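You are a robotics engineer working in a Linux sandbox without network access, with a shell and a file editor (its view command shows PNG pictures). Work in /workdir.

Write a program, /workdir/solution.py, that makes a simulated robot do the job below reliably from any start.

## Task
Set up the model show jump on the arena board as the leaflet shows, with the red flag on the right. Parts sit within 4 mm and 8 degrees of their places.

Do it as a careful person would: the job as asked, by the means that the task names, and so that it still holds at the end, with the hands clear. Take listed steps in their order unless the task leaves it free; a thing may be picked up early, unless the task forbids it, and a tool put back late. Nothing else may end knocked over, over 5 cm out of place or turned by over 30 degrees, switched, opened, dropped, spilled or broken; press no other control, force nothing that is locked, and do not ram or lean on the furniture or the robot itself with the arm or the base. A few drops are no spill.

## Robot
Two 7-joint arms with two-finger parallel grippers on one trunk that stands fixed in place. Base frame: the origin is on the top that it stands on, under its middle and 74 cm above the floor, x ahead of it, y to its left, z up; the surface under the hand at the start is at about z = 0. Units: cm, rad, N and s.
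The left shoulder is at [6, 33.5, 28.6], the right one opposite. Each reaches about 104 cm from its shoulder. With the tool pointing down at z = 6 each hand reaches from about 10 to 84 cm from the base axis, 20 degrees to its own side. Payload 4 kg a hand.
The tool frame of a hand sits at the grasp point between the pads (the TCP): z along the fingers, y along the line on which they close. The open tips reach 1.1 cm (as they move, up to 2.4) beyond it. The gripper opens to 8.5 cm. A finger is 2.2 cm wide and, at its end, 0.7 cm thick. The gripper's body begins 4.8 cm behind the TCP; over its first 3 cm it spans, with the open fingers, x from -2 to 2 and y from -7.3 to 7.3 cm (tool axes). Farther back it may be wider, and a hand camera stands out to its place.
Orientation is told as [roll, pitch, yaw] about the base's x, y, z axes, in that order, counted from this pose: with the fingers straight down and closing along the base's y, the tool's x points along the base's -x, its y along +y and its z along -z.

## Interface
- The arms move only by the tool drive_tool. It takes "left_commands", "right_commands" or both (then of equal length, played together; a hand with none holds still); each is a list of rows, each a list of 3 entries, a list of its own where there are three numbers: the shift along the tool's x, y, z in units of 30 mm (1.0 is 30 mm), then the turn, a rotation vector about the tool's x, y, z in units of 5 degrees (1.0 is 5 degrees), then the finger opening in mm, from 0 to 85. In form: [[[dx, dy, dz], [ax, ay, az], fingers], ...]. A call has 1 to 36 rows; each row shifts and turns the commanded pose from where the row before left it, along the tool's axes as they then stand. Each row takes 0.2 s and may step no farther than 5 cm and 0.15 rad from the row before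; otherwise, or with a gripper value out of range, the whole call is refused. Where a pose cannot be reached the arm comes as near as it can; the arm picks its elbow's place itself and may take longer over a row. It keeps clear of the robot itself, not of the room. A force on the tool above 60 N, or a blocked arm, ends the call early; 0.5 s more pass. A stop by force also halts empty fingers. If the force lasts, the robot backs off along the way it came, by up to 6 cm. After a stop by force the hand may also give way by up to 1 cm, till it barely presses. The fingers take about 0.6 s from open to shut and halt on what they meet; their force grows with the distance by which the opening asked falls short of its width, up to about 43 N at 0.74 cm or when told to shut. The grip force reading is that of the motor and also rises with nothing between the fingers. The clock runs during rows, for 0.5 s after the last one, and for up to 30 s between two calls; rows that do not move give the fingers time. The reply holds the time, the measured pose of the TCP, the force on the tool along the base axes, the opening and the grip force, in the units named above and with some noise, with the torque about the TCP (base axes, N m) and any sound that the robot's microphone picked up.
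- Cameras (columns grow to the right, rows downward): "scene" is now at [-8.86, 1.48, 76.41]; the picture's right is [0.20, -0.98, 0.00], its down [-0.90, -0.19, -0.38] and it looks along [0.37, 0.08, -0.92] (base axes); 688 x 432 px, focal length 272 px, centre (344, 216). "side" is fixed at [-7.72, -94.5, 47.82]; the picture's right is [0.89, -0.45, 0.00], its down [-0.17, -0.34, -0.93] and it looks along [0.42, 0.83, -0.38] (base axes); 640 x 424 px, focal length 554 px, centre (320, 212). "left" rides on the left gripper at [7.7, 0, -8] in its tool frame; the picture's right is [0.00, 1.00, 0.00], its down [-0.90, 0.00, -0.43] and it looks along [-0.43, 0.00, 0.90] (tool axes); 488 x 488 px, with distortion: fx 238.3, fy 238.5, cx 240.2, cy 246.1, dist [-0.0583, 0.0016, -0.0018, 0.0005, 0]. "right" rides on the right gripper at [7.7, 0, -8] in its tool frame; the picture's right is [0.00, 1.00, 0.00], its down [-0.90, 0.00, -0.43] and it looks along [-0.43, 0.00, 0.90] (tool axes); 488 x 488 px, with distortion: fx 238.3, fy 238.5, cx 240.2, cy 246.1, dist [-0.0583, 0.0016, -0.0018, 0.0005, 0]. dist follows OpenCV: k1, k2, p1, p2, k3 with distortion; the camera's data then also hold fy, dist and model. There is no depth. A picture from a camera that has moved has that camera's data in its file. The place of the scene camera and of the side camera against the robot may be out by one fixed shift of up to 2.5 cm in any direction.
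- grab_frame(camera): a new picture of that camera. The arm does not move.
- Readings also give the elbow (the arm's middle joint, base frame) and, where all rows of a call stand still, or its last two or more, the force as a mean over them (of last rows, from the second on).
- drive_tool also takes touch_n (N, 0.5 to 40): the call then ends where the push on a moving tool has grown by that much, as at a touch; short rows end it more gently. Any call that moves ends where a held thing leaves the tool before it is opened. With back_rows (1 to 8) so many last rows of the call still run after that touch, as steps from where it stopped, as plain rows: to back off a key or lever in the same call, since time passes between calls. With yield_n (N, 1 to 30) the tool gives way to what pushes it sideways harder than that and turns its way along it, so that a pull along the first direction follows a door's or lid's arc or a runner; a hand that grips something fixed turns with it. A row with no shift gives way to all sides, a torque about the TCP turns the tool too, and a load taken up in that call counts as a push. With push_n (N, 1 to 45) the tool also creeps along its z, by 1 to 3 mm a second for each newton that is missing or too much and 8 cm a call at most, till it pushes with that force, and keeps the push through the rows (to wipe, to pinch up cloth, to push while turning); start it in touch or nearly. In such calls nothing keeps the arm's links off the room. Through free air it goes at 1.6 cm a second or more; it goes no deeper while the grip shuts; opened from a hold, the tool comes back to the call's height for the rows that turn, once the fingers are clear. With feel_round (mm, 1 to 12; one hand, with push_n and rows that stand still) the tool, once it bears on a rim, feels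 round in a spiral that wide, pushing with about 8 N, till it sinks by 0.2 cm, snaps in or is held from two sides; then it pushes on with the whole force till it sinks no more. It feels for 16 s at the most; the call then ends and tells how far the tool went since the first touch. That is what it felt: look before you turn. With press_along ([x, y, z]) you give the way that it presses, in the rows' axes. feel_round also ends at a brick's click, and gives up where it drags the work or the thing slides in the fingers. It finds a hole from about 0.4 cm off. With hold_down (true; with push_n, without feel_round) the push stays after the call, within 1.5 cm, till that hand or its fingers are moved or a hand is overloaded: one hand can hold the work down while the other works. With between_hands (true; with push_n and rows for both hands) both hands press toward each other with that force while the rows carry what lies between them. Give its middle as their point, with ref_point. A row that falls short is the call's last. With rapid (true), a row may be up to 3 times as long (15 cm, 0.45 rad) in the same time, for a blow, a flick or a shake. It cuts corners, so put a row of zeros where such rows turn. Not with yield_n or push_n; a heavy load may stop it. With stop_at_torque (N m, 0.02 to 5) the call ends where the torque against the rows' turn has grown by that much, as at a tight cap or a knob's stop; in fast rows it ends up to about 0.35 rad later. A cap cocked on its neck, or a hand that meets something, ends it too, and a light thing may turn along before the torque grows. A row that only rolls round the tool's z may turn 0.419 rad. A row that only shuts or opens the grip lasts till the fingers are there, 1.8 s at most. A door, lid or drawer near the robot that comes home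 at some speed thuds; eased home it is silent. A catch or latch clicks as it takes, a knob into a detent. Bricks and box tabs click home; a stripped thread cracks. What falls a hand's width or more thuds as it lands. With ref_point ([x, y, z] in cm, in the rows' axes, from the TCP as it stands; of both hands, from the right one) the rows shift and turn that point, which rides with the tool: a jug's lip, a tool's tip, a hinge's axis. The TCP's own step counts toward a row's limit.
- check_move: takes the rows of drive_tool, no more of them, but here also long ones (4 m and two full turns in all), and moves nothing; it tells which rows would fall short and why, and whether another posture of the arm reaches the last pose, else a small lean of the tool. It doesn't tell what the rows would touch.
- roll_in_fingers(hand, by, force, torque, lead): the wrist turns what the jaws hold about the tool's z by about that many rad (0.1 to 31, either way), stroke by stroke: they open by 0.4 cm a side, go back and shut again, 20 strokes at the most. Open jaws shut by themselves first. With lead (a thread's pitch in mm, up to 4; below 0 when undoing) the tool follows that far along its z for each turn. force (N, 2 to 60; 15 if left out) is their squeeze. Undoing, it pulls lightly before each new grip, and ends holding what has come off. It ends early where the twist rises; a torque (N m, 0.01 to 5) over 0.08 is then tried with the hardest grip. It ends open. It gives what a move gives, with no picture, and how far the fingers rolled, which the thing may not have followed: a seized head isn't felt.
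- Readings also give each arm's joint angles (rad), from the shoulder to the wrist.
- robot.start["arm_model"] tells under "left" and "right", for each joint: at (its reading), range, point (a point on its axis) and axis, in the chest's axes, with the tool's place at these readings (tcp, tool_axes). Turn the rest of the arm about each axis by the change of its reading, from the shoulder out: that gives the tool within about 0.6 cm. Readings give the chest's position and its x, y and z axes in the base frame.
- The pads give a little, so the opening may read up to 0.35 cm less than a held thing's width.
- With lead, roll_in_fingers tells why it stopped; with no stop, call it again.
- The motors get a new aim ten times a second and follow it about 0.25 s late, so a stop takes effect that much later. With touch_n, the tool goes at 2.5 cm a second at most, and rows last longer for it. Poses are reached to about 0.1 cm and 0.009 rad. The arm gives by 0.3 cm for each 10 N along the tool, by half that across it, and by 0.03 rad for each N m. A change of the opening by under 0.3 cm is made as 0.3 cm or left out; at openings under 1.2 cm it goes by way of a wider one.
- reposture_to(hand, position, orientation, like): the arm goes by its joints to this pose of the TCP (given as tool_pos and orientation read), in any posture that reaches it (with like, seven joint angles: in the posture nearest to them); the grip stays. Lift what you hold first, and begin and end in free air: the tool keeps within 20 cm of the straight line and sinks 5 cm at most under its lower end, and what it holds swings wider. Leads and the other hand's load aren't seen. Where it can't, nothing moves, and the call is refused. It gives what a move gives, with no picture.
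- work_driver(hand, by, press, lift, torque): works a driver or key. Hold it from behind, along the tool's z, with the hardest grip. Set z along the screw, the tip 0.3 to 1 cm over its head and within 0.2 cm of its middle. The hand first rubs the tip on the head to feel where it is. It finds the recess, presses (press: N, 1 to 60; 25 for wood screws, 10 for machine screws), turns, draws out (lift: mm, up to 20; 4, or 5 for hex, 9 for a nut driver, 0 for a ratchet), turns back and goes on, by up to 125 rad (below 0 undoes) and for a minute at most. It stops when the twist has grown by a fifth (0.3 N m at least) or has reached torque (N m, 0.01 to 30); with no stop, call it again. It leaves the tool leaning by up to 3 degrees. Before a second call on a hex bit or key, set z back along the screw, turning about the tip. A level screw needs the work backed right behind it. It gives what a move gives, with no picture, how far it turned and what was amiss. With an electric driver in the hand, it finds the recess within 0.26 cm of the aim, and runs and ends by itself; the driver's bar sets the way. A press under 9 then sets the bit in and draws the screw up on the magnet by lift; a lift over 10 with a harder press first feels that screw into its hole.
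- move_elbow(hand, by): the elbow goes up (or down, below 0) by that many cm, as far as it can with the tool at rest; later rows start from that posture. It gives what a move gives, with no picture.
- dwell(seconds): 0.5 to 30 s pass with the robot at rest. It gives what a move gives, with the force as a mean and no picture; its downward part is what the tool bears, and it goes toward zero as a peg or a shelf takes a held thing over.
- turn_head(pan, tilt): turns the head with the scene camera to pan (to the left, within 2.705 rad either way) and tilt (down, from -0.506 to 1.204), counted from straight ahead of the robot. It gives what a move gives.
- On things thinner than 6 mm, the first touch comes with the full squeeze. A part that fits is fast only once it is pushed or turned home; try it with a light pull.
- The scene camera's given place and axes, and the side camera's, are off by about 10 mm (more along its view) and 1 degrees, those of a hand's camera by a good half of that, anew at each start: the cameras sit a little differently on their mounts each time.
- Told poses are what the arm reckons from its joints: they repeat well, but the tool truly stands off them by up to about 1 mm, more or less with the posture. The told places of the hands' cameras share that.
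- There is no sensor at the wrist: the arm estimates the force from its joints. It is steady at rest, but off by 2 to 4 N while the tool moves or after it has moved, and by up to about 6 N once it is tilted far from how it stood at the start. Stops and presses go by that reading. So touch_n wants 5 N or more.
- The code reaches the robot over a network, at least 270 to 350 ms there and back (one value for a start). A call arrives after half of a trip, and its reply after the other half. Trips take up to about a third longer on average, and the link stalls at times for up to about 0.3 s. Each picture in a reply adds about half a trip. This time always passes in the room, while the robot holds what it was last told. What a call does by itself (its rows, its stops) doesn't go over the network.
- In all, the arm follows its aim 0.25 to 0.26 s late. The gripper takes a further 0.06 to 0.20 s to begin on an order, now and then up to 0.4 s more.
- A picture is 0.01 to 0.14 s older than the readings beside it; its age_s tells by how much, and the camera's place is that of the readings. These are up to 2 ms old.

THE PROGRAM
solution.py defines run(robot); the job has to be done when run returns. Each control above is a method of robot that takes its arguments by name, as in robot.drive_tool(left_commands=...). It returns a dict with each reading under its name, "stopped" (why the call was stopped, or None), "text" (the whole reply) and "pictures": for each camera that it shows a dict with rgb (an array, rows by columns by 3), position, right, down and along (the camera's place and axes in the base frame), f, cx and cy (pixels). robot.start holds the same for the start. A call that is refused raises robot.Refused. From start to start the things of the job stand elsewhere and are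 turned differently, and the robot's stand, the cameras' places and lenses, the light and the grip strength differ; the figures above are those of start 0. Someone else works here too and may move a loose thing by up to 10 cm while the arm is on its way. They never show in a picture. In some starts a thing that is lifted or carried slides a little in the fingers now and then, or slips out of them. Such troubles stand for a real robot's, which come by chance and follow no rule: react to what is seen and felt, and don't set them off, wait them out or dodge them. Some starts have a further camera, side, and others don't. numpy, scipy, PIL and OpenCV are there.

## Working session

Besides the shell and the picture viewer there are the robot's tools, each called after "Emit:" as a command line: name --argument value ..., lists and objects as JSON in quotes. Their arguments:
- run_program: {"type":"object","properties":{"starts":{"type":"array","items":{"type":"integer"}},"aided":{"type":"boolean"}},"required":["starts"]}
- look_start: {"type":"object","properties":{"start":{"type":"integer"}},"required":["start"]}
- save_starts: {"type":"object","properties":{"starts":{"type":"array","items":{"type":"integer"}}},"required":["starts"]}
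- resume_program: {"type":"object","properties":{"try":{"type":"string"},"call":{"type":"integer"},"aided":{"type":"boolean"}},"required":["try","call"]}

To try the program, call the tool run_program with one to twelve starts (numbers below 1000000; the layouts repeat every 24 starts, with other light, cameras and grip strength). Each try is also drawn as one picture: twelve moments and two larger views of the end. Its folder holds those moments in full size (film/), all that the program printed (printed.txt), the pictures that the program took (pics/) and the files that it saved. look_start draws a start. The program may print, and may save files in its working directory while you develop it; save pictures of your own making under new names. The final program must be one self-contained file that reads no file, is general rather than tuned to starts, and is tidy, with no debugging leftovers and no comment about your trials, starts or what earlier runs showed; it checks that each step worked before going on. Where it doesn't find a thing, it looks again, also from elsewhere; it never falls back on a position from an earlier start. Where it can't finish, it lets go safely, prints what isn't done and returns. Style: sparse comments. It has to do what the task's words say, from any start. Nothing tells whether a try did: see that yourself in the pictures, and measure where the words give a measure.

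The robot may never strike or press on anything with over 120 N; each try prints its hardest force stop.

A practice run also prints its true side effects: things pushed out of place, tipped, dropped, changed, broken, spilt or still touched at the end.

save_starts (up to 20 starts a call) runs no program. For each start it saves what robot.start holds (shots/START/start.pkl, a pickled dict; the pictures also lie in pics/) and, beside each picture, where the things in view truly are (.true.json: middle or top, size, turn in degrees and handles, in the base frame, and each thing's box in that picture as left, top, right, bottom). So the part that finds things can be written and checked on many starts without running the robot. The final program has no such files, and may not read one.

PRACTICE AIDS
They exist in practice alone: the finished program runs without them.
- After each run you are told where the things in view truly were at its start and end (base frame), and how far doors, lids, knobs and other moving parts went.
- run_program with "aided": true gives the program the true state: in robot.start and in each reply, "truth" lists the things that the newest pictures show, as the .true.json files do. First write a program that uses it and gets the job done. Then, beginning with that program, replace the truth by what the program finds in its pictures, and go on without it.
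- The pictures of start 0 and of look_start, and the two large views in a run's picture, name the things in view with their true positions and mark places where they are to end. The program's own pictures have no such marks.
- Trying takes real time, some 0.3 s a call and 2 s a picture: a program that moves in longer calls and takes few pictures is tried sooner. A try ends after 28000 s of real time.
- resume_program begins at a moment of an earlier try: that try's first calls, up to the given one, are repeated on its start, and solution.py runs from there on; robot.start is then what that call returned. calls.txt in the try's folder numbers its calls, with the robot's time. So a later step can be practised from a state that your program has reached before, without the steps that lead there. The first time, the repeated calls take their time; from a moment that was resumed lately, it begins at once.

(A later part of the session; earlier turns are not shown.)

```bash
cd /workdir && wc -l src/*.py && cat src/90_job.py
```

```text
   182 src/10_geom.py
   121 src/20_arm.py
   218 src/30_fit.py
   152 src/40_kinds.py
   349 src/50_spot.py
    63 src/55_tumble.py
   189 src/60_motion.py
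   110 src/70_plan.py
   274 src/80_world.py
   587 src/90_job.py
    22 src/dev_drop.py
    78 src/dev_hook.py
    52 src/explore2.py
    62 src/explore_base.py
    33 src/x_small.py
     1 src/x_survey.py
  2493 total


# ---------------------------------------------------------------- the job

def vantage(target, azimuth, lean, height):
    """The tool pose whose camera looks at a point from a height."""
    R = spin(Z * azimuth) @ spin(-Y * lean) @ DOWN
    along = R @ CAMERA_ALONG
    return pose(target + along * (height - target[2]) / along[2] - R @ CAMERA_AT, R)


def spot(T, cost=0.0):
    """A place on the bare bench, as a goal."""
    return SimpleNamespace(kind=None, T=T, hover=4.0, cost=cost)


def nearest_rest(kind, T):
    return max(kind.rests, key=lambda R: R[2] @ T[2, :3])


def persist(step, *arguments):
    for _ in range(2):
        try:
            return step(*arguments)
        except Trouble as trouble:
            print(f'Trying again: {trouble}.')
    return step(*arguments)


class Job:
    def __init__(self, robot):
        self.robot, self.world = robot, World()
        self.arms = [Arm(robot, name) for name in HANDS]
        self.scene_mount, self.margin = np.eye(4), 5.0
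        self.busy, self.view, self.overview = None, None, None
        self.failed, self.unsure = [], []
        self.rng = np.random.default_rng(0)

    # ---- getting about and looking

    def other(self, arm):
        return self.arms[arm is self.arms[0]]

    def space(self, arm, but=None, high=False, parked=False):
        world, other = self.world, self.other(arm)
        body = other.rest.body if parked else other.body()
        unknown = [k for k in STANDARD.values() if k in world.lacking() and not (arm.load and arm.load.kind is k)]
        floor = OVER_ALL_PARTS if high or unknown else OVER_LOW_PARTS
        return Space(arm.kin, world.things(but), world.fixtures(self.margin) + body.grown(1.2), floor)

    def choose_rest(self, arm):
        """A high, folded pose, as far round to the arm's own side as the house wall allows."""
        for azimuth in np.sign(arm.kin.shoulder[1]) * rad(np.arange(-40, 101, 10)):
            T = flat(*arm.kin.shoulder[:2], 50, azimuth) @ pose(26 * X, spin(Z * np.pi) @ DOWN)
            hand = hand_solid(8.5).at(T)
            if hand.gap(self.world.fixtures(self.margin), 2) >= 2 or not arm.rest:
                body = join([arm.kin.base, arm.kin.links(arm.kin.solve(T, 0)[0][0]), hand])
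                arm.rest = SimpleNamespace(T=T, body=body)
            else:
                break

    def park(self, arm):
        if apart(arm.tool, arm.rest.T) > 2:
            arm.travel(arm.rest.T, self.space(arm, high=True))

    def use(self, arm):
        self.park(self.other(arm))
        self.busy = arm

    def look(self, arm=None):
        camera = arm.name if arm else 'scene'
        view = View(self.robot.grab_frame(camera=camera)['pictures'][camera], arm.mount if arm else self.scene_mount)
        view.slop, view.tool = (0.0, arm.tool) if arm else (0.8, None)
        parts = [TRUNK] + [a.body() for a in self.arms if a is not arm]
        parts = [join(parts).grown(0.8)]
        if arm:
            parts += [(arm.kin.base + arm.kin.links(arm.q)).grown(0.5), (finger_solid(arm.width).grown(0.2) + PALM).at(arm.tool)]
            parts += [arm.load.kind.solid.at(arm.tool @ arm.hold).grown(0.25)] if arm.load else []
        view.robot = join(parts)
        self.view = view
        return view

    def vantages(self, arm, target, points):
        """Tool poses to look at a target from, each with its lean and the points that it would show."""
        fixed = join([TRUNK, self.other(arm).rest.body, arm.kin.base] + [s.grown(-0.1) for s in self.world.placed()])
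        start = self.rng.uniform(0, 0.5)
        for azimuth, lean, height in itertools.product(start + rad(np.arange(0, 360, 30)), rad([0, 20, -20, 35]), (32, 38)):
            T = vantage(target, azimuth, lean, height)
            if stretch(arm.kin, T) < 1:
                eye = place(T, CAMERA_AT)
                shows = unit(points - eye) @ T[:3, :3] @ CAMERA_ALONG > np.cos(rad(40))
                shows[shows] = ~(fixed + (finger_solid(8.5) + PALM).at(T)).hides(eye, points[shows])
                yield SimpleNamespace(arm=arm, T=T, target=target, shows=shows, cost=abs(lean) + 0.03 * (height - 32))

    def look_from(self, options):
        """Goes to the first of the vantages that can be reached and takes a picture."""
        spaces = {arm: self.space(arm, high=True, parked=True) for arm in self.arms}
        for option in options:
            arm, space = option.arm, spaces[option.arm]
            hand = hand_solid(8.5).at(option.T)
            if lowest(hand) < OVER_ALL_PARTS + 1 or hand.gap(space.things, 3) < 3 or hand.gap(space.column, 1) < 1:
                continue
            if any(cost < 0.8 for _, cost in space.postures(option.T[None])):
                self.use(arm)
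                arm.opening = 8.5
                try:
                    arm.travel(option.T, self.space(arm, high=True))
                except Trouble:
                    continue
                return self.look(arm)

    def look_at(self, target, points):
        """A picture of the first point with as many of the others as may be."""
        options = [v for arm in self.arms for v in self.vantages(arm, target, points) if v.shows[0]]
        most = max([v.shows.sum() for v in options], default=1)
        options.sort(key=lambda v: v.cost + 0.3 * (v.arm is not self.busy) - 2 * v.shows.sum() / most + self.rng.uniform(0, 0.2))
        return self.look_from(options)

    # ---- finding things

    def survey(self):
        world = self.world
        pan, tilt = self.robot.start['head pan, tilt']
        for by in (0, 0.5, -0.5, 0):
            if by or self.view:
                self.robot.turn_head(pan=pan + by, tilt=tilt)
            if world.leaflet is None or world.board is None:
                world.see_room(self.look())
                world.board = find_board(self.view, self.view.robot, 1.5) if world.board is None else world.board
            if not by and world.leaflet is not None and world.board is not None:
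                break
        if world.board is None:
            raise Trouble("the board wasn't found")
        for arm in self.arms:
            self.choose_rest(arm)
        views = [view for arm in self.arms for view in persist(self.calibrate, arm)]
        persist(self.park, self.busy)
        self.calibrate_scene(self.look())
        self.margin = 1.2
        for arm in self.arms:
            self.choose_rest(arm)
        for view in views + [self.overview]:
            world.observe(view)
        persist(self.search, lambda: not world.lacking(), world.board[:3, 3])

    def calibrate(self, arm):
        """Finds how the hand's camera truly sits, from pictures of the board from several sides."""
        world = self.world
        points = place(world.board, BOARD.shape.points[::8])
        options = [v for x in (-7, 7) for v in self.vantages(arm, place(world.board, (x, 0, BOARD_TOP)), points)]
        views, boards = [], []
        for _ in range(8):
            def cost(v):
                turns_from = [angle(v.T, view.tool) for view in views]
                if not views:
                    return 2 * v.cost - 3 * v.shows.mean() + 0.1 * angle(v.T, arm.tool)
                same_end = np.linalg.norm(v.target - views[-1].on_level(views[-1].centre, BOARD_TOP)) < 7
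                return 2 * v.cost - 3 * v.shows.mean() + 2 * max(1.1 - min(turns_from), 0) + 0.1 * turns_from[-1] + same_end
            options.sort(key=cost)
            view = self.look_from(options)
            if view is None:
                break
            options = [v for v in options if angle(v.T, view.tool) > 0.1]
            world.prepare(view)
            T = find_board(view, view.robot, 0.7, world.board)
            if T is not None:
                views.append(view)
                boards.append(T)
            if len(views) == 4:
                break
        if len(views) < 3:
            raise Trouble(f"the {arm.name} camera didn't see the board")
        arm.mount, world.board = fit_mount(views, boards)
        return views

    def calibrate_scene(self, view):
        world = self.world
        world.prepare(view)
        T = find_board(view, view.robot, 1.5, world.board)
        if T is not None:
            self.scene_mount = fit_mount([view], [T], world.board)[0]
        world.see_room(view)
        self.overview = view

    def search(self, found, near, radius=np.inf):
        """Looks over the bench, outward from a point, till found() or till all of it has been seen."""
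        world = self.world
        while not found():
            points = world.unseen[world.on_bench(world.unseen) & (np.linalg.norm(world.unseen - near, axis=1) < radius)]
            if not len(points):
                return False
            bare = colour_at(self.overview, points[:, None] + bench_grid(1, 3.6), 'wood').mean(1) > 0.97
            points = points[np.argsort(np.linalg.norm(points - near, axis=1) + 50 * bare * (radius == np.inf))]
            close = points[np.linalg.norm(points - points[0], axis=1) < 32]
            view = self.look_at((points[0] + close.mean(0)) / 2, close + 2 * Z)
            if view:
                world.observe(view)
            world.unseen = world.unseen[np.linalg.norm(world.unseen - points[0], axis=1) > (1 if view else 8)]
        return True

    def look_over_all(self):
        self.park(self.busy)
        self.overview = self.look()
        self.world.observe(self.overview)

    def examine(self, thing):
        """Pins down a part that may lie anyhow, from several sides; forgets it if the pictures don't bear it out."""
        world, kind, middle = self.world, thing.kind, thing.middle
        known = world.placed() + [t.solid for t in world.loose if t is not thing and not (t.doubt or t.rough)]
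        blocks = join(known + [BOARD.solid.at(world.board)])
        points = np.vstack([place(thing.T, kind.corners), middle + (0.3 * kind.radius + 1) * Z])
        options = [v for arm in self.arms for v in self.vantages(arm, middle, points) if v.shows.mean() > 0.4]
        views, found = [], None

        def cost(v):
            sight = unit(place(v.T, CAMERA_AT) - middle)
            alike = max((sight @ unit(view.eye - middle) for view in views), default=0)
            return (0.5 * v.cost + 0.5 * (v.arm is not self.busy) + 0.1 * angle(v.T, v.arm.tool)
                    - 2 * v.shows.mean() + 8 * max(alike - 0.8, 0))

        while len(views) < 5 and not (found and found.lead > 0.4):
            view = self.look_from(sorted(options, key=cost))
            if view is None:
                break
            world.prepare(view, known)
            views.append(view)
            if len(views) > 2:
                T, edges, lead = triangulate(views, kind, thing.T, (thing.view or view).eye, blocks)
                if sum(e > 0.5 and looks_right(v, kind, T, 0.25, e) for v, e in zip(views, edges)) > 1:
                    found = Thing(kind, T, 0.2, views[edges.argmax()], lead)
        world.remove(thing)
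        if found:
            world.loose.append(found)
        else:
            world.lose(kind, middle)

    def find(self, kind):
        """All the loose parts of a kind: a missing one is looked for where it was lost, then everywhere."""
        world = self.world

        def found():
            return kind not in world.lacking()

        near = world.lost.get(kind, world.board[:3, 3])
        for again in range(6):
            if again in (3, 5):
                self.look_over_all()
            self.search(found, near, 18 if again < 3 else np.inf)
            for thing in sorted(world.loose, key=lambda t: t.doubt):
                if thing.kind is kind and (thing.rough or thing.doubt and kind in world.fallen):
                    self.examine(thing)
            if found():
                return [t for t in world.loose if t.kind is kind and not t.doubt]
            world.fallen.add(kind)
            world.lose(kind, near, 16 if again < 2 else np.inf)
        raise Unfound(f"a {kind.name} wasn't found")

    # ---- bringing a part to its place

    def reluctance(self, arm, tool, thing=None):
        cost = 2.5 * sum(a is arm and apart(T, tool) < 1.5 and angle(T, tool) < 0.3 for a, T in self.failed)
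        if thing is None:
            return cost
        there = apart(backed_off(tool), arm.tool) < 2 and angle(tool, arm.tool) < 0.15
        leaning = 0.3 < thing.T[2, 2] < 0.9
        return cost + 0.4 * (arm is not self.busy) + 0.1 * angle(tool, arm.tool) - 0.7 * there - 3 * leaning

    def plan(self, things, goals, limit=np.inf):
        spaces = {(arm, thing): self.space(arm, thing, parked=True) for arm in self.arms for thing in things}
        return best_plan(self.arms, things, goals, lambda *key: spaces[key], self.reluctance, limit)

    def free_spots(self, kind, R, but=None):
        """Poses on bare bench for a part turned by R, well within reach."""
        world, spots = self.world, []
        around = world.things(but) + world.fixtures(self.margin + 3)
        grid = bench_grid(4, 62)
        reach = np.array([np.linalg.norm(grid[:, :2] - arm.kin.shoulder[:2], axis=1) for arm in self.arms])
        for p in grid[np.argsort(np.maximum(np.abs(reach - 46).max(0), 8) + 0.1 * np.abs(reach - 46).min(0))]:
            if any(np.linalg.norm(p[:2] - T[:2, 3]) < 7 for T in spots):
                continue
            for yaw in rad(np.arange(0, 360, 45)):
                T = flat(*p, yaw) @ kind.resting(R, 0.0)
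                solid = kind.solid.at(T)
                ground = solid.grown(2).corners().reshape(-1, 3) * [1, 1, 0]
                if solid.gap(around, 5) >= 4.5 and colour_at(self.overview, ground, 'wood').mean() > 0.8:
                    spots.append(T)
            if len(spots) >= 20:
                break
        return spots

    def hemmed_in(self, kind, T):
        """Whether the jump, built as far as it will be at a part's turn, would keep both hands from it."""
        world = self.world
        before = world.slots[:max(i for i, s in enumerate(world.slots) if s.kind is kind)]
        jump = join([BOARD.solid] + [s.kind.solid.at(s.at).grown(0.5) for s in before]).at(world.board)
        spaces = [Space(arm.kin, jump, world.fixtures(self.margin), 0) for arm in self.arms]
        return jump.gap(kind.solid.at(T), 15) < 15 and not any(
            stretch(space.kin, g.tool) < np.inf and taking(space, kind, g) for g in grasps(kind, T) for space in spaces)

    def moving_aside(self, thing):
        spots = self.free_spots(thing.kind, nearest_rest(thing.kind, thing.T))
        return self.plan([thing], [spot(T) for T in spots if not self.hemmed_in(thing.kind, T)])

    def choose(self, things, slots):
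        """A plan straight to a slot; else to a spot on the bench from where that is easier; else to clear the way.

        A part that couldn't be reached later is moved aside first.
        """
        for s in slots:
            s.T = self.world.board @ s.at
        kind, others = things[0].kind, [t for t in self.world.loose if t not in things and not t.doubt]
        best = next(filter(None, (self.moving_aside(t) for t in others if self.hemmed_in(t.kind, t.T))), None)
        best = best or self.plan(things, slots, DIRECT_LIMIT)
        if not best:
            onward = [(T, self.plan([Thing(kind, T, 0)], slots, DIRECT_LIMIT - 1)) for T in self.free_spots(kind, np.eye(3))]
            best = self.plan(things, slots + [spot(T, plan.cost + 1.5) for T, plan in onward if plan])
        if not best:
            best = self.plan(things, [spot(T) for R in kind.rests if abs(R[2, 2]) < 0.5 for T in self.free_spots(kind, R)])
        targets = join([t.solid for t in things] + [kind.solid.at(s.T) for s in slots])
        for other in sorted(others, key=lambda t: t.solid.gap(targets, 8)):
            if not best and other.solid.gap(targets, 8) < 8:
                best = self.moving_aside(other)
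        if not best:
            for thing in things:
                self.world.mistrust(thing)
            raise Trouble(f'no way to take the {kind.name}')
        return best

    def approach(self, slots):
        """Brings a hand over a part and looks, till the plan rests on a close, fresh picture."""
        world = self.world
        for _ in range(10):
            plan = self.choose(self.find(slots[0].kind), slots)
            arm, thing, tool = plan.arm, plan.thing, plan.grasp.tool
            if (thing.view is self.view and self.view.tool is arm.tool and apart(arm.tool, backed_off(tool)) < 2.5
                    and angle(arm.tool, tool) < 0.2):
                if thing.lead > 0.2:
                    return plan
                world.observe(self.look_at(thing.middle, thing.middle[None]) or self.look(arm))
                continue
            self.use(arm)
            arm.opening = max(plan.opening, 5.0)
            try:
                arm.travel(backed_off(tool), self.space(arm), [tool] + lift_poses(tool))
            except Trouble:
                self.failed.append((arm, tool))
                continue
            thing.error = max(thing.error, 0.3)
            world.observe(self.look(arm))
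            if thing.view is not self.view and thing in world.loose:
                self.failed.append((arm, tool))
                world.mistrust(thing)
        raise Trouble(f"the {slots[0].kind.name} wasn't seen well enough to take")

    def study(self, arm, thing, hold):
        """How a gripped part sits in the fingers, or None if it isn't there; notes its likeness unless it is hidden."""
        view, others = self.look(arm), self.world.things(thing)
        thing.likeness = thing.kind.shape
        if hidden(thing.kind, arm.tool, hold, others) > 0.45:
            return hold
        hold, fit = fit_hold(view, arm, hold, [thing.kind.shape], gripper(arm) + others)
        if fit > 0.35:
            thing.likeness = likeness(view, thing.kind, arm.tool @ hold, gripper(arm) + others)
            return hold

    def take(self, plan):
        arm, thing, grasp = plan.arm, plan.thing, plan.grasp
        arm.opening, hold = plan.opening, None
        arm.drive(line(arm.aim, backed_off(grasp.tool), 1) + [backed_off(grasp.tool)] * 2)
        if not arm.move(grasp.tool, 0.45, touch_n=9):
            arm.set_fingers(grasp.width - 0.8)
            off = inv(arm.tool) @ grasp.tool
            if abs(arm.width - grasp.width) < 0.25:
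                hold = self.study(arm, thing, pose(off[:3, 3] * [1, 0, 1], spin(rotvec(off[:3, :3]) * Y)) @ grasp.hold)
        if hold is None:
            arm.set_fingers(plan.opening)
            arm.move(backed_off(grasp.tool))
            self.failed.append((arm, grasp.tool))
            thing.view, thing.error = None, 1.0
            raise Trouble(f'the fingers missed the {thing.kind.name}')
        self.world.remove(thing)
        arm.load, arm.hold = thing, hold
        first, second = (T @ inv(grasp.tool) @ arm.aim for T in lift_poses(grasp.tool))
        arm.drive(line(arm.aim, first, 0.5) + [first] + line(first, second, 1.5))

    def let_go(self, arm):
        arm.move(shifted(arm.aim, 0.05 * Z))
        arm.load = None
        arm.set_fingers(arm.width + 0.8)
        clear = backed_off(arm.aim, 2)
        arm.drive(line(arm.aim, clear, 0.7) + line(clear, backed_off(arm.aim), 1.7))

    def lower(self, arm, tool, entry):
        """Lowers the load toward a tool pose, slowly where it enters and lands; tells whether it touched."""
        foot = place(arm.hold, arm.load.kind.foot)
        if angle(arm.tool, tool) < min(rad(0.8), 0.04 / np.linalg.norm(foot - foot.mean(0), axis=1).max()):
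            tool = shifted(arm.tool, place(tool, foot.mean(0)) - place(arm.tool, foot.mean(0)))
        aim = tool @ inv(arm.tool) @ arm.aim
        heights = [(arm.aim - aim)[2, 3]]
        while heights[-1] > -0.6:
            heights.append(heights[-1] - (0.12 if heights[-1] < 0.5 or abs(heights[-1] - entry) < 0.6 else 0.35))
        poses = [shifted(aim, height * Z) for height in heights]
        return arm.drive(line(arm.aim, poses[0], 0.5) + poses, touch_n=6)

    def put_down(self, arm, T):
        for _ in range(2):
            tool = T @ inv(arm.hold)
            arm.travel(shifted(tool, 4 * Z), self.space(arm), [tool])
            with suppress(Trouble):
                self.check_hold(arm, self.look(arm))
            if angle(tool, T @ inv(arm.hold)) < rad(3):
                break
        self.lower(arm, T @ inv(arm.hold), 0.0)
        self.world.loose.append(Thing(arm.load.kind, T, 0.5, rough=T[2, 2] < 0.9))
        self.let_go(arm)
        self.world.observe(self.look(arm))

    def check_hold(self, arm, view):
        things = self.world.things()
        hold, fit = see_load(view, arm, things)
        covered = hidden(arm.load.kind, arm.tool, arm.hold, things)
        if fit > 0.4 and covered < 0.7:
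            arm.hold = hold
        elif fit < 0.3 and covered < 0.25:
            raise Trouble(f"the {arm.load.kind.name} wasn't made out in the fingers")

    def sight_slot(self, plan):
        """The tool pose that would seat the load, from one picture of both it and the board."""
        arm, goal, view = plan.arm, plan.goal, self.look(plan.arm)
        self.check_hold(arm, view)
        view.robot += goal.kind.solid.at(arm.tool @ arm.hold).grown(0.15)
        board = self.world.see_board(view, goal.at[:3, 3] + goal.entry * Z)
        if board is None:
            raise Trouble("the board wasn't where it had been")
        return board @ goal.at @ plan.turn @ inv(arm.hold)

    def poise(self, plan, tool):
        """Brings the load just over its slot, looking till it stands right; gives the tool pose that would seat it."""
        arm, goal, kind = plan.arm, plan.goal, plan.goal.kind
        for _ in range(4):
            slid = unlike(kind, arm.hold, plan.grasp.hold, 0.3)
            if slid and setting(self.space(arm), kind, arm, tool @ arm.hold, goal.entry) is None:
                raise Trouble(f'the {kind.name} has slid too far in the fingers')
            over = shifted(tool, (goal.entry + 0.9) * Z)
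            rise = lowest(kind.solid.at(over @ arm.hold)) - lowest(kind.solid.at(arm.tool @ arm.hold))
            up, across = shifted(arm.aim, max(rise, 0) * Z), shifted(over, max(-rise, 0) * Z)
            met = arm.drive(line(arm.aim, up, 0.5) + line(up, across, 1.0) + line(across, over, 0.7), touch_n=9)
            before, tool = tool, self.sight_slot(plan)
            if not met and not unlike(kind, before @ arm.hold, tool @ arm.hold, 0.4):
                return tool
        raise Trouble(f"the {kind.name} didn't come to rest over its place")

    def standing_off(self, arm, tool):
        """How far the load's foot is above the seat that a tool pose gives it, and how far beside it."""
        foot = place(arm.hold, arm.load.kind.foot)
        off = place(arm.tool, foot) - place(tool, foot)
        return min(off[:, 2].max(), off[:, 2].mean() + 0.15), np.linalg.norm(off[:, :2].mean(0))

    def fit_in(self, plan):
        """Seats the load in its slot. One that lands on the rim is lifted and aimed anew, or feels its way in."""
        arm, goal, world = plan.arm, plan.goal, self.world
        tool = world.board @ goal.at @ plan.turn @ inv(arm.hold)
        for _ in range(3):
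            arm.travel(shifted(tool, goal.hover * Z), self.space(arm), [tool])
            self.unsure = [goal] + [s for s in world.slots if s.filled]
            before, tool = tool, self.sight_slot(plan)
            if apart(before, tool) < 1.5:
                break
        home = min(0.45, 0.55 * goal.entry)
        for attempt in range(7):
            tool = self.poise(plan, tool)
            aside = spin(2.4 * attempt * Z) @ X * 0.04 * np.sqrt(max(attempt - 1, 0))
            if not self.lower(arm, shifted(tool, aside), goal.entry):
                break
            tool = self.sight_slot(plan)
            above, beside = self.standing_off(arm, tool)
            entered = above < goal.entry - 0.45
            if above > home and goal.kind not in POLE.values() and (entered or attempt and goal.kind not in STANDARD.values()):
                feel = {} if entered else {'feel_round': 2}
                arm.drive([arm.aim] * 4, push_n=9, press_along=(-arm.aim[2, :3]).tolist(), **feel)
                tool = self.sight_slot(plan)
                above, beside = self.standing_off(arm, tool)
            if above < home and beside < 0.35:
                self.let_go(arm)
                goal.filled, self.unsure = True, []
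                self.inspect([goal], self.look(arm))
                return
        self.failed += [(arm, tool), (arm, plan.grasp.tool)]
        raise Trouble(f"{goal.name} didn't go home")

    def inspect(self, slots, view=None):
        """Checks in pictures whether slots are filled; tells whether all is as believed, and corrects what isn't."""
        world, open_, against = self.world, list(slots), {s.name: 0 for s in slots}
        for _ in range(3 + len(slots) // 3):
            if not open_:
                break
            points = np.array([s.at[:3, 3] + (2 * s.kind.middle[2] + 0.7) * Z for s in open_])
            focus = (points[0] + points.mean(0)) / 2
            view = view or self.look_at(place(world.board, focus), place(world.board, points))
            board = view and world.see_board(view, focus, anew=True)
            for s in list(open_) if board is not None else []:
                there = world.see_slot(view, board, s)
                against[s.name] = 0 if there == s.filled else against[s.name] + (there is not None)
                if there == s.filled or against[s.name] > 1:
                    open_ = [other for other in open_ if other is not s]
            view = None
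        wrong = [s for s in slots if against[s.name]]
        for s in wrong:
            s.filled = not s.filled
            if not s.filled:
                world.fallen.add(s.kind)
                world.lose(s.kind, place(world.board, s.at[:3, 3]))
        return not wrong

    def set_aside(self, arm):
        """Puts the load on bare bench, with the tips as low as they can go."""
        kind = arm.load.kind
        space, spots = self.space(arm), self.free_spots(kind, nearest_rest(kind, arm.tool @ arm.hold))
        for lift, T in itertools.product((0, 0.4, 1.0), spots):
            T = shifted(T, lift * Z)
            if setting(space, kind, arm, T, 4.0) is not None:
                return self.put_down(arm, T)
        raise Trouble(f'there is no spot to put the {kind.name} down')

    def recover(self):
        """Empties the hands after a trouble, and checks what may have changed on the board."""
        for arm in self.arms:
            if arm.load and arm.width < arm.opening + 0.25:
                self.world.fallen.add(arm.load.kind)
                self.world.lose(arm.load.kind, arm.tool[:3, 3])
                if np.linalg.norm((arm.tool - self.world.board)[:2, 3]) < 25 + arm.load.kind.radius:
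                    self.unsure = self.unsure or [s for s in self.world.slots if s.filled]
                arm.load = None
            elif arm.load:
                self.set_aside(arm)
        self.inspect(self.unsure)
        self.unsure = []

    def build(self):
        world, troubles = self.world, 0
        for _ in range(80):
            try:
                self.recover()
                slots = next(filter(None, ([s for s in step if not s.filled] for step in world.steps)), None)
                if slots is None:
                    if self.inspect(world.slots):
                        return
                    continue
                plan = self.approach(slots)
                self.take(plan)
                if plan.goal.kind:
                    self.fit_in(plan)
                    troubles = 0
                else:
                    self.put_down(plan.arm, plan.goal.T @ plan.turn)
            except Unfound:
                if self.inspect(slots):
                    raise
            except Trouble as trouble:
                troubles += 1
                if troubles > 8:
                    raise
                print(f'Trying again: {trouble}.')

    def withdraw(self, arm):
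        """Sets down whatever the hand still holds, and clears the bench."""
        try:
            if arm.load:
                arm.move(shifted(arm.aim, -lowest(arm.carried().at(arm.tool)) * Z), 0.3, touch_n=6)
                self.let_go(arm)
            if arm.rest:
                self.park(arm)
        except (Trouble, Halt) as trouble:
            print(f'While withdrawing: {trouble}.')


def run(robot):
    job = Job(robot)
    try:
        job.survey()
        job.build()
    except (Trouble, Halt) as trouble:
        print(f'Stopping: {trouble}.')
    for arm in job.arms:
        job.withdraw(arm)
    undone = [s.name for s in job.world.slots if not s.filled]
    print('Not done: ' + ', '.join(undone) + '.' if undone else 'The jump is set up.')
```

```bash
cd /workdir && cat src/70_plan.py src/40_kinds.py
```

```text
# ---------------------------------------------------------------- choosing a grasp

TILTS = rad([0, 12, -12, 24, -24, 37, -37, 45, -45, 53, -53])
BACK_OFF, TIP_CLEARANCE, DIRECT_LIMIT = 8.5, 0.25, 5.0


def backed_off(T, by=BACK_OFF):
    return T @ pose(-by * Z)


def grasps(kind, T):
    """Ways to take a thing that lies at T."""
    for g in kind.grips:
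        across = T[:3, :3] @ g.across
        if abs(across[2]) > 0.4:
            continue
        for flip, tilt, back in itertools.product((1, -1), TILTS, (0, 0.35, 0.7)):
            y = flip * across
            z = spin(y * tilt) @ unit(y * y[2] - Z)
            tip = place(T, g.at) + (g.depth - back) * z
            tip[2] = max(tip[2], TIP_CLEARANCE + 1.1 * abs(np.sin(tilt)) + (g.width / 2 + 1.4) * abs(y[2]))
            if (tip - place(T, g.at)) @ z > -0.15:
                tool = pose(tip - tip_reach(g.width) * z, np.column_stack([np.cross(y, z), y, z]))
                yield SimpleNamespace(tool=tool, hold=inv(tool) @ T, width=g.width,
                                      cost=g.cost + 3 * abs(tilt) + 2 * back)


def stretch(kin, T):
    """The cost of reaching far; infinite where the wrist would be too near or too far."""
    wrist = np.linalg.norm(T[:3, 3] - kin.lengths[2] * T[:3, 2] - kin.shoulder)
    return 0.06 * max(wrist - 55, 0) if 24.6 < wrist < 71 else np.inf


def hand_gap(space, poses, opening, width):
    """The room that the hand has along these poses, open, and at the first of them also shut."""
    fingers = swept(finger_solid(opening), poses) + finger_solid(width).at(poses[0])
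    body = swept(HAND_BODY, poses)
    if lowest(fingers) < TIP_CLEARANCE - 0.05 or lowest(body) < 1 or (fingers + body).gap(space.column, 0) < 0:
        return -1.0
    return min(fingers.gap(space.things, 1), body.gap(space.things, 1.5) - 0.5)


def lift_poses(tool):
    """A thing leaves its seat straight up, then goes back the way the hand came."""
    return [shifted(tool, 2 * Z), shifted(backed_off(tool, 4), 2 * Z)]


def clears_own(kind, grasp, opening):
    """Whether the open hand slides on and off the thing without touching it."""
    hand = swept(hand_solid(opening), [pose(-by * Z) for by in (0, 1, 2, 3.5, 5)]) + finger_solid(grasp.width + 0.3)
    return hand.gap(kind.solid.at(grasp.hold), 0.1) >= 0.1


def taking(space, kind, grasp):
    """The cost of taking a thing by a grasp and how wide to open for it, or None."""
    poses = [backed_off(grasp.tool, by) for by in (0, 1.5, 3.5, 6, BACK_OFF)]
    if swept(kind.solid.at(grasp.hold), lift_poses(grasp.tool)).gap(space.column, 0) < -0.6:
        return None
    for spare, extra in ((1.5, 0), (0.8, 1)):
        opening = grasp.width + spare
        gap = hand_gap(space, poses, opening, grasp.width) if clears_own(kind, grasp, opening) else -1.0
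        if gap > 0.15 and hand_solid(opening).at(poses[-1]).gap(space.things, 1) >= 1:
            for _, cost in space.postures(np.array([poses[-1], poses[0], *lift_poses(grasp.tool), shifted(poses[-1], 8 * Z)])):
                return cost + extra + 2 * max(0.6 - gap, 0), opening
            return None


def hidden(kind, tool, hold, things):
    """The share of a held thing that others hide from the hand's camera."""
    return things.hides(place(tool, CAMERA_AT), place(tool @ hold, kind.shape.points[::3])).mean()


def setting(space, kind, grasp, goal, hover):
    """The cost of setting a thing down at a goal, or None; the grasp tells its hold and the fingers' width."""
    tool = goal @ inv(grasp.hold)
    down = [shifted(tool, by * Z) for by in (0, 1.2, 2.5, 4.5, 7, hover + 2)]
    away = [backed_off(tool, by) for by in (1.5, 3.5, 6, BACK_OFF)]
    gap = hand_gap(space, down + away, grasp.width + 0.8, grasp.width)
    if gap > 0.12 and swept(kind.solid.at(grasp.hold), down).gap(space.column, 0) > -0.6:
        for _, cost in space.postures(np.array([down[-1], tool, away[-1], shifted(tool, 15 * Z), shifted(away[-1], 7 * Z)])):
            return cost + 2 * max(0.25 - gap, 0) + 2 * max(hidden(kind, shifted(tool, 0.5 * Z), grasp.hold, space.things) - 0.3, 0)


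def best_plan(arms, things, goals, space_for, reluctance, limit=np.inf):
    """The cheapest way to bring one of the things to one of the goals with one arm."""
    options = []
    for thing, arm in itertools.product(things, arms):
        for grasp in grasps(thing.kind, thing.T):
            first = grasp.cost + stretch(arm.kin, grasp.tool) + reluctance(arm, grasp.tool, thing)
            for goal, S in itertools.product(goals if first < limit else [], thing.kind.alike):
                tool = goal.T @ S @ inv(grasp.hold)
                cost = first + goal.cost + stretch(arm.kin, tool) + 0.01 * apart(tool, grasp.tool)
                if tool[2, 2] < -0.55 and cost < limit:
                    options.append((cost + reluctance(arm, tool), arm, thing, grasp, goal, S))
    best, taken = None, {}
    for cost, arm, thing, grasp, goal, S in sorted(options, key=lambda option: option[0]):
        if cost >= limit:
            break
        space = space_for(arm, thing)
        if id(grasp) not in taken:
            taken[id(grasp)] = taking(space, thing.kind, grasp)
        if taken[id(grasp)] and cost + taken[id(grasp)][0] < limit:
            extra = setting(space, thing.kind, grasp, goal.T @ S, goal.hover)
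            if extra is not None and cost + taken[id(grasp)][0] + extra < limit:
                limit = cost + taken[id(grasp)][0] + extra
                best = SimpleNamespace(arm=arm, thing=thing, grasp=grasp, goal=goal, turn=S, cost=limit,
                                       opening=taken[id(grasp)][1])
    return best


# ---------------------------------------------------------------- the things of the job

BOARD_TOP, SOCKET_FLOOR, RECESS_FLOOR, RACK_FLOOR, CRADLE_FLOOR = 1.8, 0.6, 1.3, 0.5, 1.2
SOCKET_X, SOCKET_Y, PLANTER_X, PLANTER_Y = 13.5, {'short': 0.0, 'tall': 6.2}, 5.0, -5.5
SHOULDER, POST_TOP = {'short': 7.5, 'tall': 10.5}, {'short': 12.2, 'tall': 16.2}
POLE_ON_CUP, FLAG_DEPTH = 0.9, 1.4
COLOURS = ('red', 'green', 'blue', 'white', 'black', 'board', 'bench', 'wood', 'other')
QUARTERS = [flat(0, 0, 0, k * np.pi / 2) for k in range(4)]
UPRIGHT, OVERTURNED = [np.eye(3)], [spin(X * np.pi)]
ON_FACE, ON_END = ([spin(axis * s * np.pi / 2) for s in (1, -1)] for axis in (X, Y))


def grip(at, across, width, depth, cost=0.0):
    """Pads on both sides of a point; the tips pass it by depth."""
    return SimpleNamespace(at=np.array(at, float), across=across, width=width, depth=depth, cost=cost)


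class Kind:
    """A sort of thing. Marks are coloured patches to spot it by; alike are the turns that leave it the same."""

    def __init__(self, name, shape, coats, step, marks=(), rests=UPRIGHT, grips=(), alike=QUARTERS[:1],
                 levels=(), bulk=None):
        self.name, self.shape, self.coats, self.marks = name, shape, coats, marks
        self.rests, self.grips, self.alike, self.levels = rests, grips, alike, list(levels)
        self.solid = shape.solid if bulk is None else bulk
        self.corners = self.solid.corners().reshape(-1, 3)
        self.middle = (self.corners.min(0) + self.corners.max(0)) / 2
        self.foot = self.corners[self.corners[:, 2] < self.corners[:, 2].min() + 0.01]
        self.radius = np.linalg.norm(self.corners - self.middle, axis=1).max()
        self.long = np.ptp(self.corners, axis=0).argmax()
        self.paint(coats[0][1], step)

    def paint(self, body, step):
        """Points on the first coat's surface with their outward areas and colours; later coats cover earlier."""
        points, areas = [], []
        for c, R, h in zip(body.c, body.R, body.h):
            counts = np.ceil(2 * h / step).astype(int)
            for axis, side in itertools.product(range(3), (1, -1)):
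                spans = [[side] if k == axis else (2 * np.arange(n) + 1) / n - 1 for k, n in enumerate(counts)]
                face = np.array(list(itertools.product(*spans))) * h @ R.T + c
                points.append(face)
                areas.append(np.tile(side * R[:, axis] * 4 * h.prod() / h[axis] / len(face), (len(face), 1)))
        points, areas = np.vstack(points), np.vstack(areas)
        bare = ~body.holds(points + 0.02 * unit(areas))
        if len(self.rests) == 1 and not self.grips:
            bare &= unit(areas)[:, 2] > 0.3
        self.points, self.areas = points[bare].astype('f'), areas[bare].astype('f')
        self.colours = self.colour_of(self.points)

    def colour_of(self, points):
        colours = np.full(len(points), COLOURS.index(self.coats[0][0]))
        for colour, solid in self.coats[1:]:
            colours[solid.grown(0.01).holds(points)] = COLOURS.index(colour)
        return colours

    def resting(self, R, level):
        """Its pose when turned by R and lying on a level, with its middle over the origin."""
        return pose(np.append(-(R @ self.middle)[:2], level - (self.corners @ R[2]).min()), R)


def make_board():
    sockets = [(s * SOCKET_X, y, 0) for s in (1, -1) for y in SOCKET_Y.values()]
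    lines = [outline(33, 18, BOARD_TOP), outline(18.16, 2.36, BOARD_TOP)]
    lines += [outline(2.09, 2.09, BOARD_TOP) + at for at in sockets]
    lines += [outline(6.16, 2.36, BOARD_TOP) + (s * PLANTER_X, PLANTER_Y, 0) for s in (1, -1)]
    solid = box(33, 18, (0, BOARD_TOP))
    return Kind('board', Shape(solid, 0.45, box(1, 1, (0.5, 1)), np.vstack(lines)),
                [('bench', box(39, 24, (0, BOARD_TOP))), ('board', solid)], 3.0)


def make_leaflet():
    upright = pose(R=spin(X * rad(60)))
    sheet = box(42.3, (0, 30.3), (-0.3, 0)).at(upright)
    shape = Shape(sheet, 1.0, box(1, 1, 0.1).at(pose(sheet.c[0], sheet.R[0])), place(upright, outline(42.3, (0, 30.3), 0)))
    return Kind('leaflet', shape, [('white', sheet)], 10.0, bulk=sheet + box(42.3, (0, 17), (0, 0.5)))


def make_wall():
    solid = box(18, 2.2, (0, 5))
    grips = [grip((x, 0, 3.4), Y, 2.2, 0.9, 0.12 * abs(x)) for x in (0, 3, -3, 6, -6)]
    grips += [grip((x, 0, 2.5), Z, 5.0, 0.8, 1 + 0.1 * abs(x)) for x in (0, 4, -4, 7, -7)]
    shape = Shape(solid, 0.4, lines=outline(18, 2.2, 4.8))
    return Kind('wall', shape, [('red', solid), ('white', box(19, 3, (4.7, 6)))], 0.75,
                [('white', (0, 0, 5)), ('red', (0, 0, 2.5))], UPRIGHT + ON_FACE[:1] + ON_END[:1] + OVERTURNED,
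                grips, QUARTERS[::2])


def make_planter():
    solid = box(6.04, 2.22, (0, 2.1))
    return Kind('planter', Shape(solid, 0.25), [('green', solid), ('other', box(5.6, 1.8, (1.9, 3.1)))], 0.6,
                [('green', (0, 0, 1.3))], UPRIGHT + ON_FACE[:1] + ON_END[:1] + OVERTURNED,
                [grip((0, 0, 1.3), X, 6.0, 0.5), grip((0, 0, 1.3), Y, 2.2, 0.5, 0.3)], QUARTERS[::2],
                bulk=solid + box(5.6, 1.8, (2, 3.1)))


def make_standard(size, colour):
    shoulder, top = SHOULDER[size], POST_TOP[size]
    solid = box(2, 2, (0, shoulder - 0.03)) + box(1.4, 1.4, (shoulder - 0.5, top - 0.2))
    panel = np.array([(1, -0.55, 2.35), (1, 0.55, 2.35), (1, 0.55, shoulder - 1.03), (1, -0.55, shoulder - 1.03)])
    lines = np.vstack([place(T, np.stack([panel, np.roll(panel, -1, 0)], 1)) for T in QUARTERS])
    panels = join([box(2.1, 1.1, (2.35, shoulder - 1)).at(T) for T in QUARTERS[:2]])
    shown = box(2, 2, (1.2, shoulder)) + box(1.4, 1.4, (shoulder - 0.5, top - 0.1))
    grips = [grip((0, 0, top - 1.9), axis, 1.4, 1.1) for axis in (X, Y)]
    grips += [grip((0, 0, shoulder - 1.6), axis, 2.0, 0.7, 1.0) for axis in (X, Y)]
    return Kind(size + ' standard', Shape(solid, 0.25, lines=lines), [('white', shown), (colour, panels)], 0.66,
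                [(colour, (0, 0, shoulder / 2 + 0.7))], UPRIGHT + ON_FACE[:1], grips, QUARTERS, [RACK_FLOOR],
                bulk=solid + box(1.2, 1.2, (top - 1, top)))


def make_cup():
    sleeve = [box((0.775, 1.09), 2.18, (0, 1.6)).at(T) for T in QUARTERS]
    cradle = [box((1, 3.2), (s * 0.7, s * 0.93), (0, 1.35)) for s in (1, -1)] + [box((1, 3.2), 1.86, (0, 0.3))]
    bulk = box(2.18, 2.18, (0, 1.6)) + box((1, 3.2), 1.86, (0, 1.35))
    return Kind('cup', Shape(join(sleeve + cradle), 0.2), [('black', bulk)], 0.45, [('black', (1.0, 0, 0.8))],
                UPRIGHT + ON_FACE + ON_END + OVERTURNED,
                [grip((1.055, 0, 0.8), X, 4.29, 0.55), grip((0, 0, 0.8), Y, 2.18, 0.55, 0.2)], bulk=bulk)


def make_pole(colour):
    core = box(24.5, 0.84, 0.84)
    rings = [[(x, 0.6 * np.cos(a), 0.6 * np.sin(a)), (x, 0.6 * np.cos(a + 0.4), 0.6 * np.sin(a + 0.4))]
             for x in np.arange(8) * 3.5 - 12.25 for a in np.arange(0, 6.2, 0.4)]
    stripes = join([box(3.5, 2, 2).at(flat(x, 0)) for x in (-7, 0, 7)])
    round_ = drum(0.56, 24.5).at(pose(R=ON_END[0]))
    shape = Shape(round_, 0.4, box(1, 0.1, 0.1), rings, [((-12.25, 0, 0), (12.25, 0, 0), 0.6)])
    grips = [grip((x, 0, 0), Y, 1.2, 0.75, 0.3 * abs(x)) for x in (0, 2.5, -2.5, 5, -5)]
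    return Kind(colour + ' pole', shape, [(colour, core), ('white', stripes)], 0.7,
                [(colour, (3.5, 0, 0)), (colour, (10.5, 0, 0))], UPRIGHT, grips, QUARTERS[::2], [CRADLE_FLOOR],
                bulk=box(24.5, 1.2, 1.2))


def make_flag(colour):
    cap = box(2.08, 2.08, (0, 1.69))
    hems = np.array([[(0.2, 0, 5.98), (3.0, 0, 4.88)], [(0.2, 0, 3.85), (3.0, 0, 4.88)]])
    cloth = [box((0, x), 0.18, (3.78 + 0.37 * x, 6.06 - 0.39 * x)) for x in (0.6, 1.2, 1.8, 2.4)]
    cloth += [beam(*(hem - inward * Z), 0.26, 0.19) for hem, inward in zip(hems, (0.14, -0.14))]
    solid = join([cap, box(0.28, 0.28, (1, 6))] + cloth)
    shape = Shape(solid, 0.2, cap, np.vstack([hems + 0.1 * Y, hems - 0.1 * Y]), [((0, 0, 1.7), (0, 0, 3.8), 0.19)])
    bulk = join([cap, box(0.4, 0.4, (1, 6)), box((0, 1.5), 0.2, (3.7, 6)), box((1.5, 3), 0.2, (4.3, 5.5))])
    return Kind(colour + ' flag', shape, [(colour, solid)], 0.55, [(colour, (0.2, 0, 1.8))], UPRIGHT + ON_FACE + ON_END[1:],
                [grip((0, 0, 0.9), Y, 2.09, 0.6), grip((0, 0, 0.9), X, 2.09, 0.6, 0.5)], bulk=bulk)


BOARD, LEAFLET = make_board(), make_leaflet()
WALL, PLANTER, CUP = make_wall(), make_planter(), make_cup()
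STANDARD = {'short': make_standard('short', 'red'), 'tall': make_standard('tall', 'blue')}
POLE = {'short': make_pole('red'), 'tall': make_pole('blue')}
FLAG = {1: make_flag('red'), -1: make_flag('white')}
KIT = {WALL: 1, PLANTER: 2, STANDARD['short']: 2, STANDARD['tall']: 2, CUP: 4,
       POLE['short']: 1, POLE['tall']: 1, FLAG[1]: 1, FLAG[-1]: 1}
```

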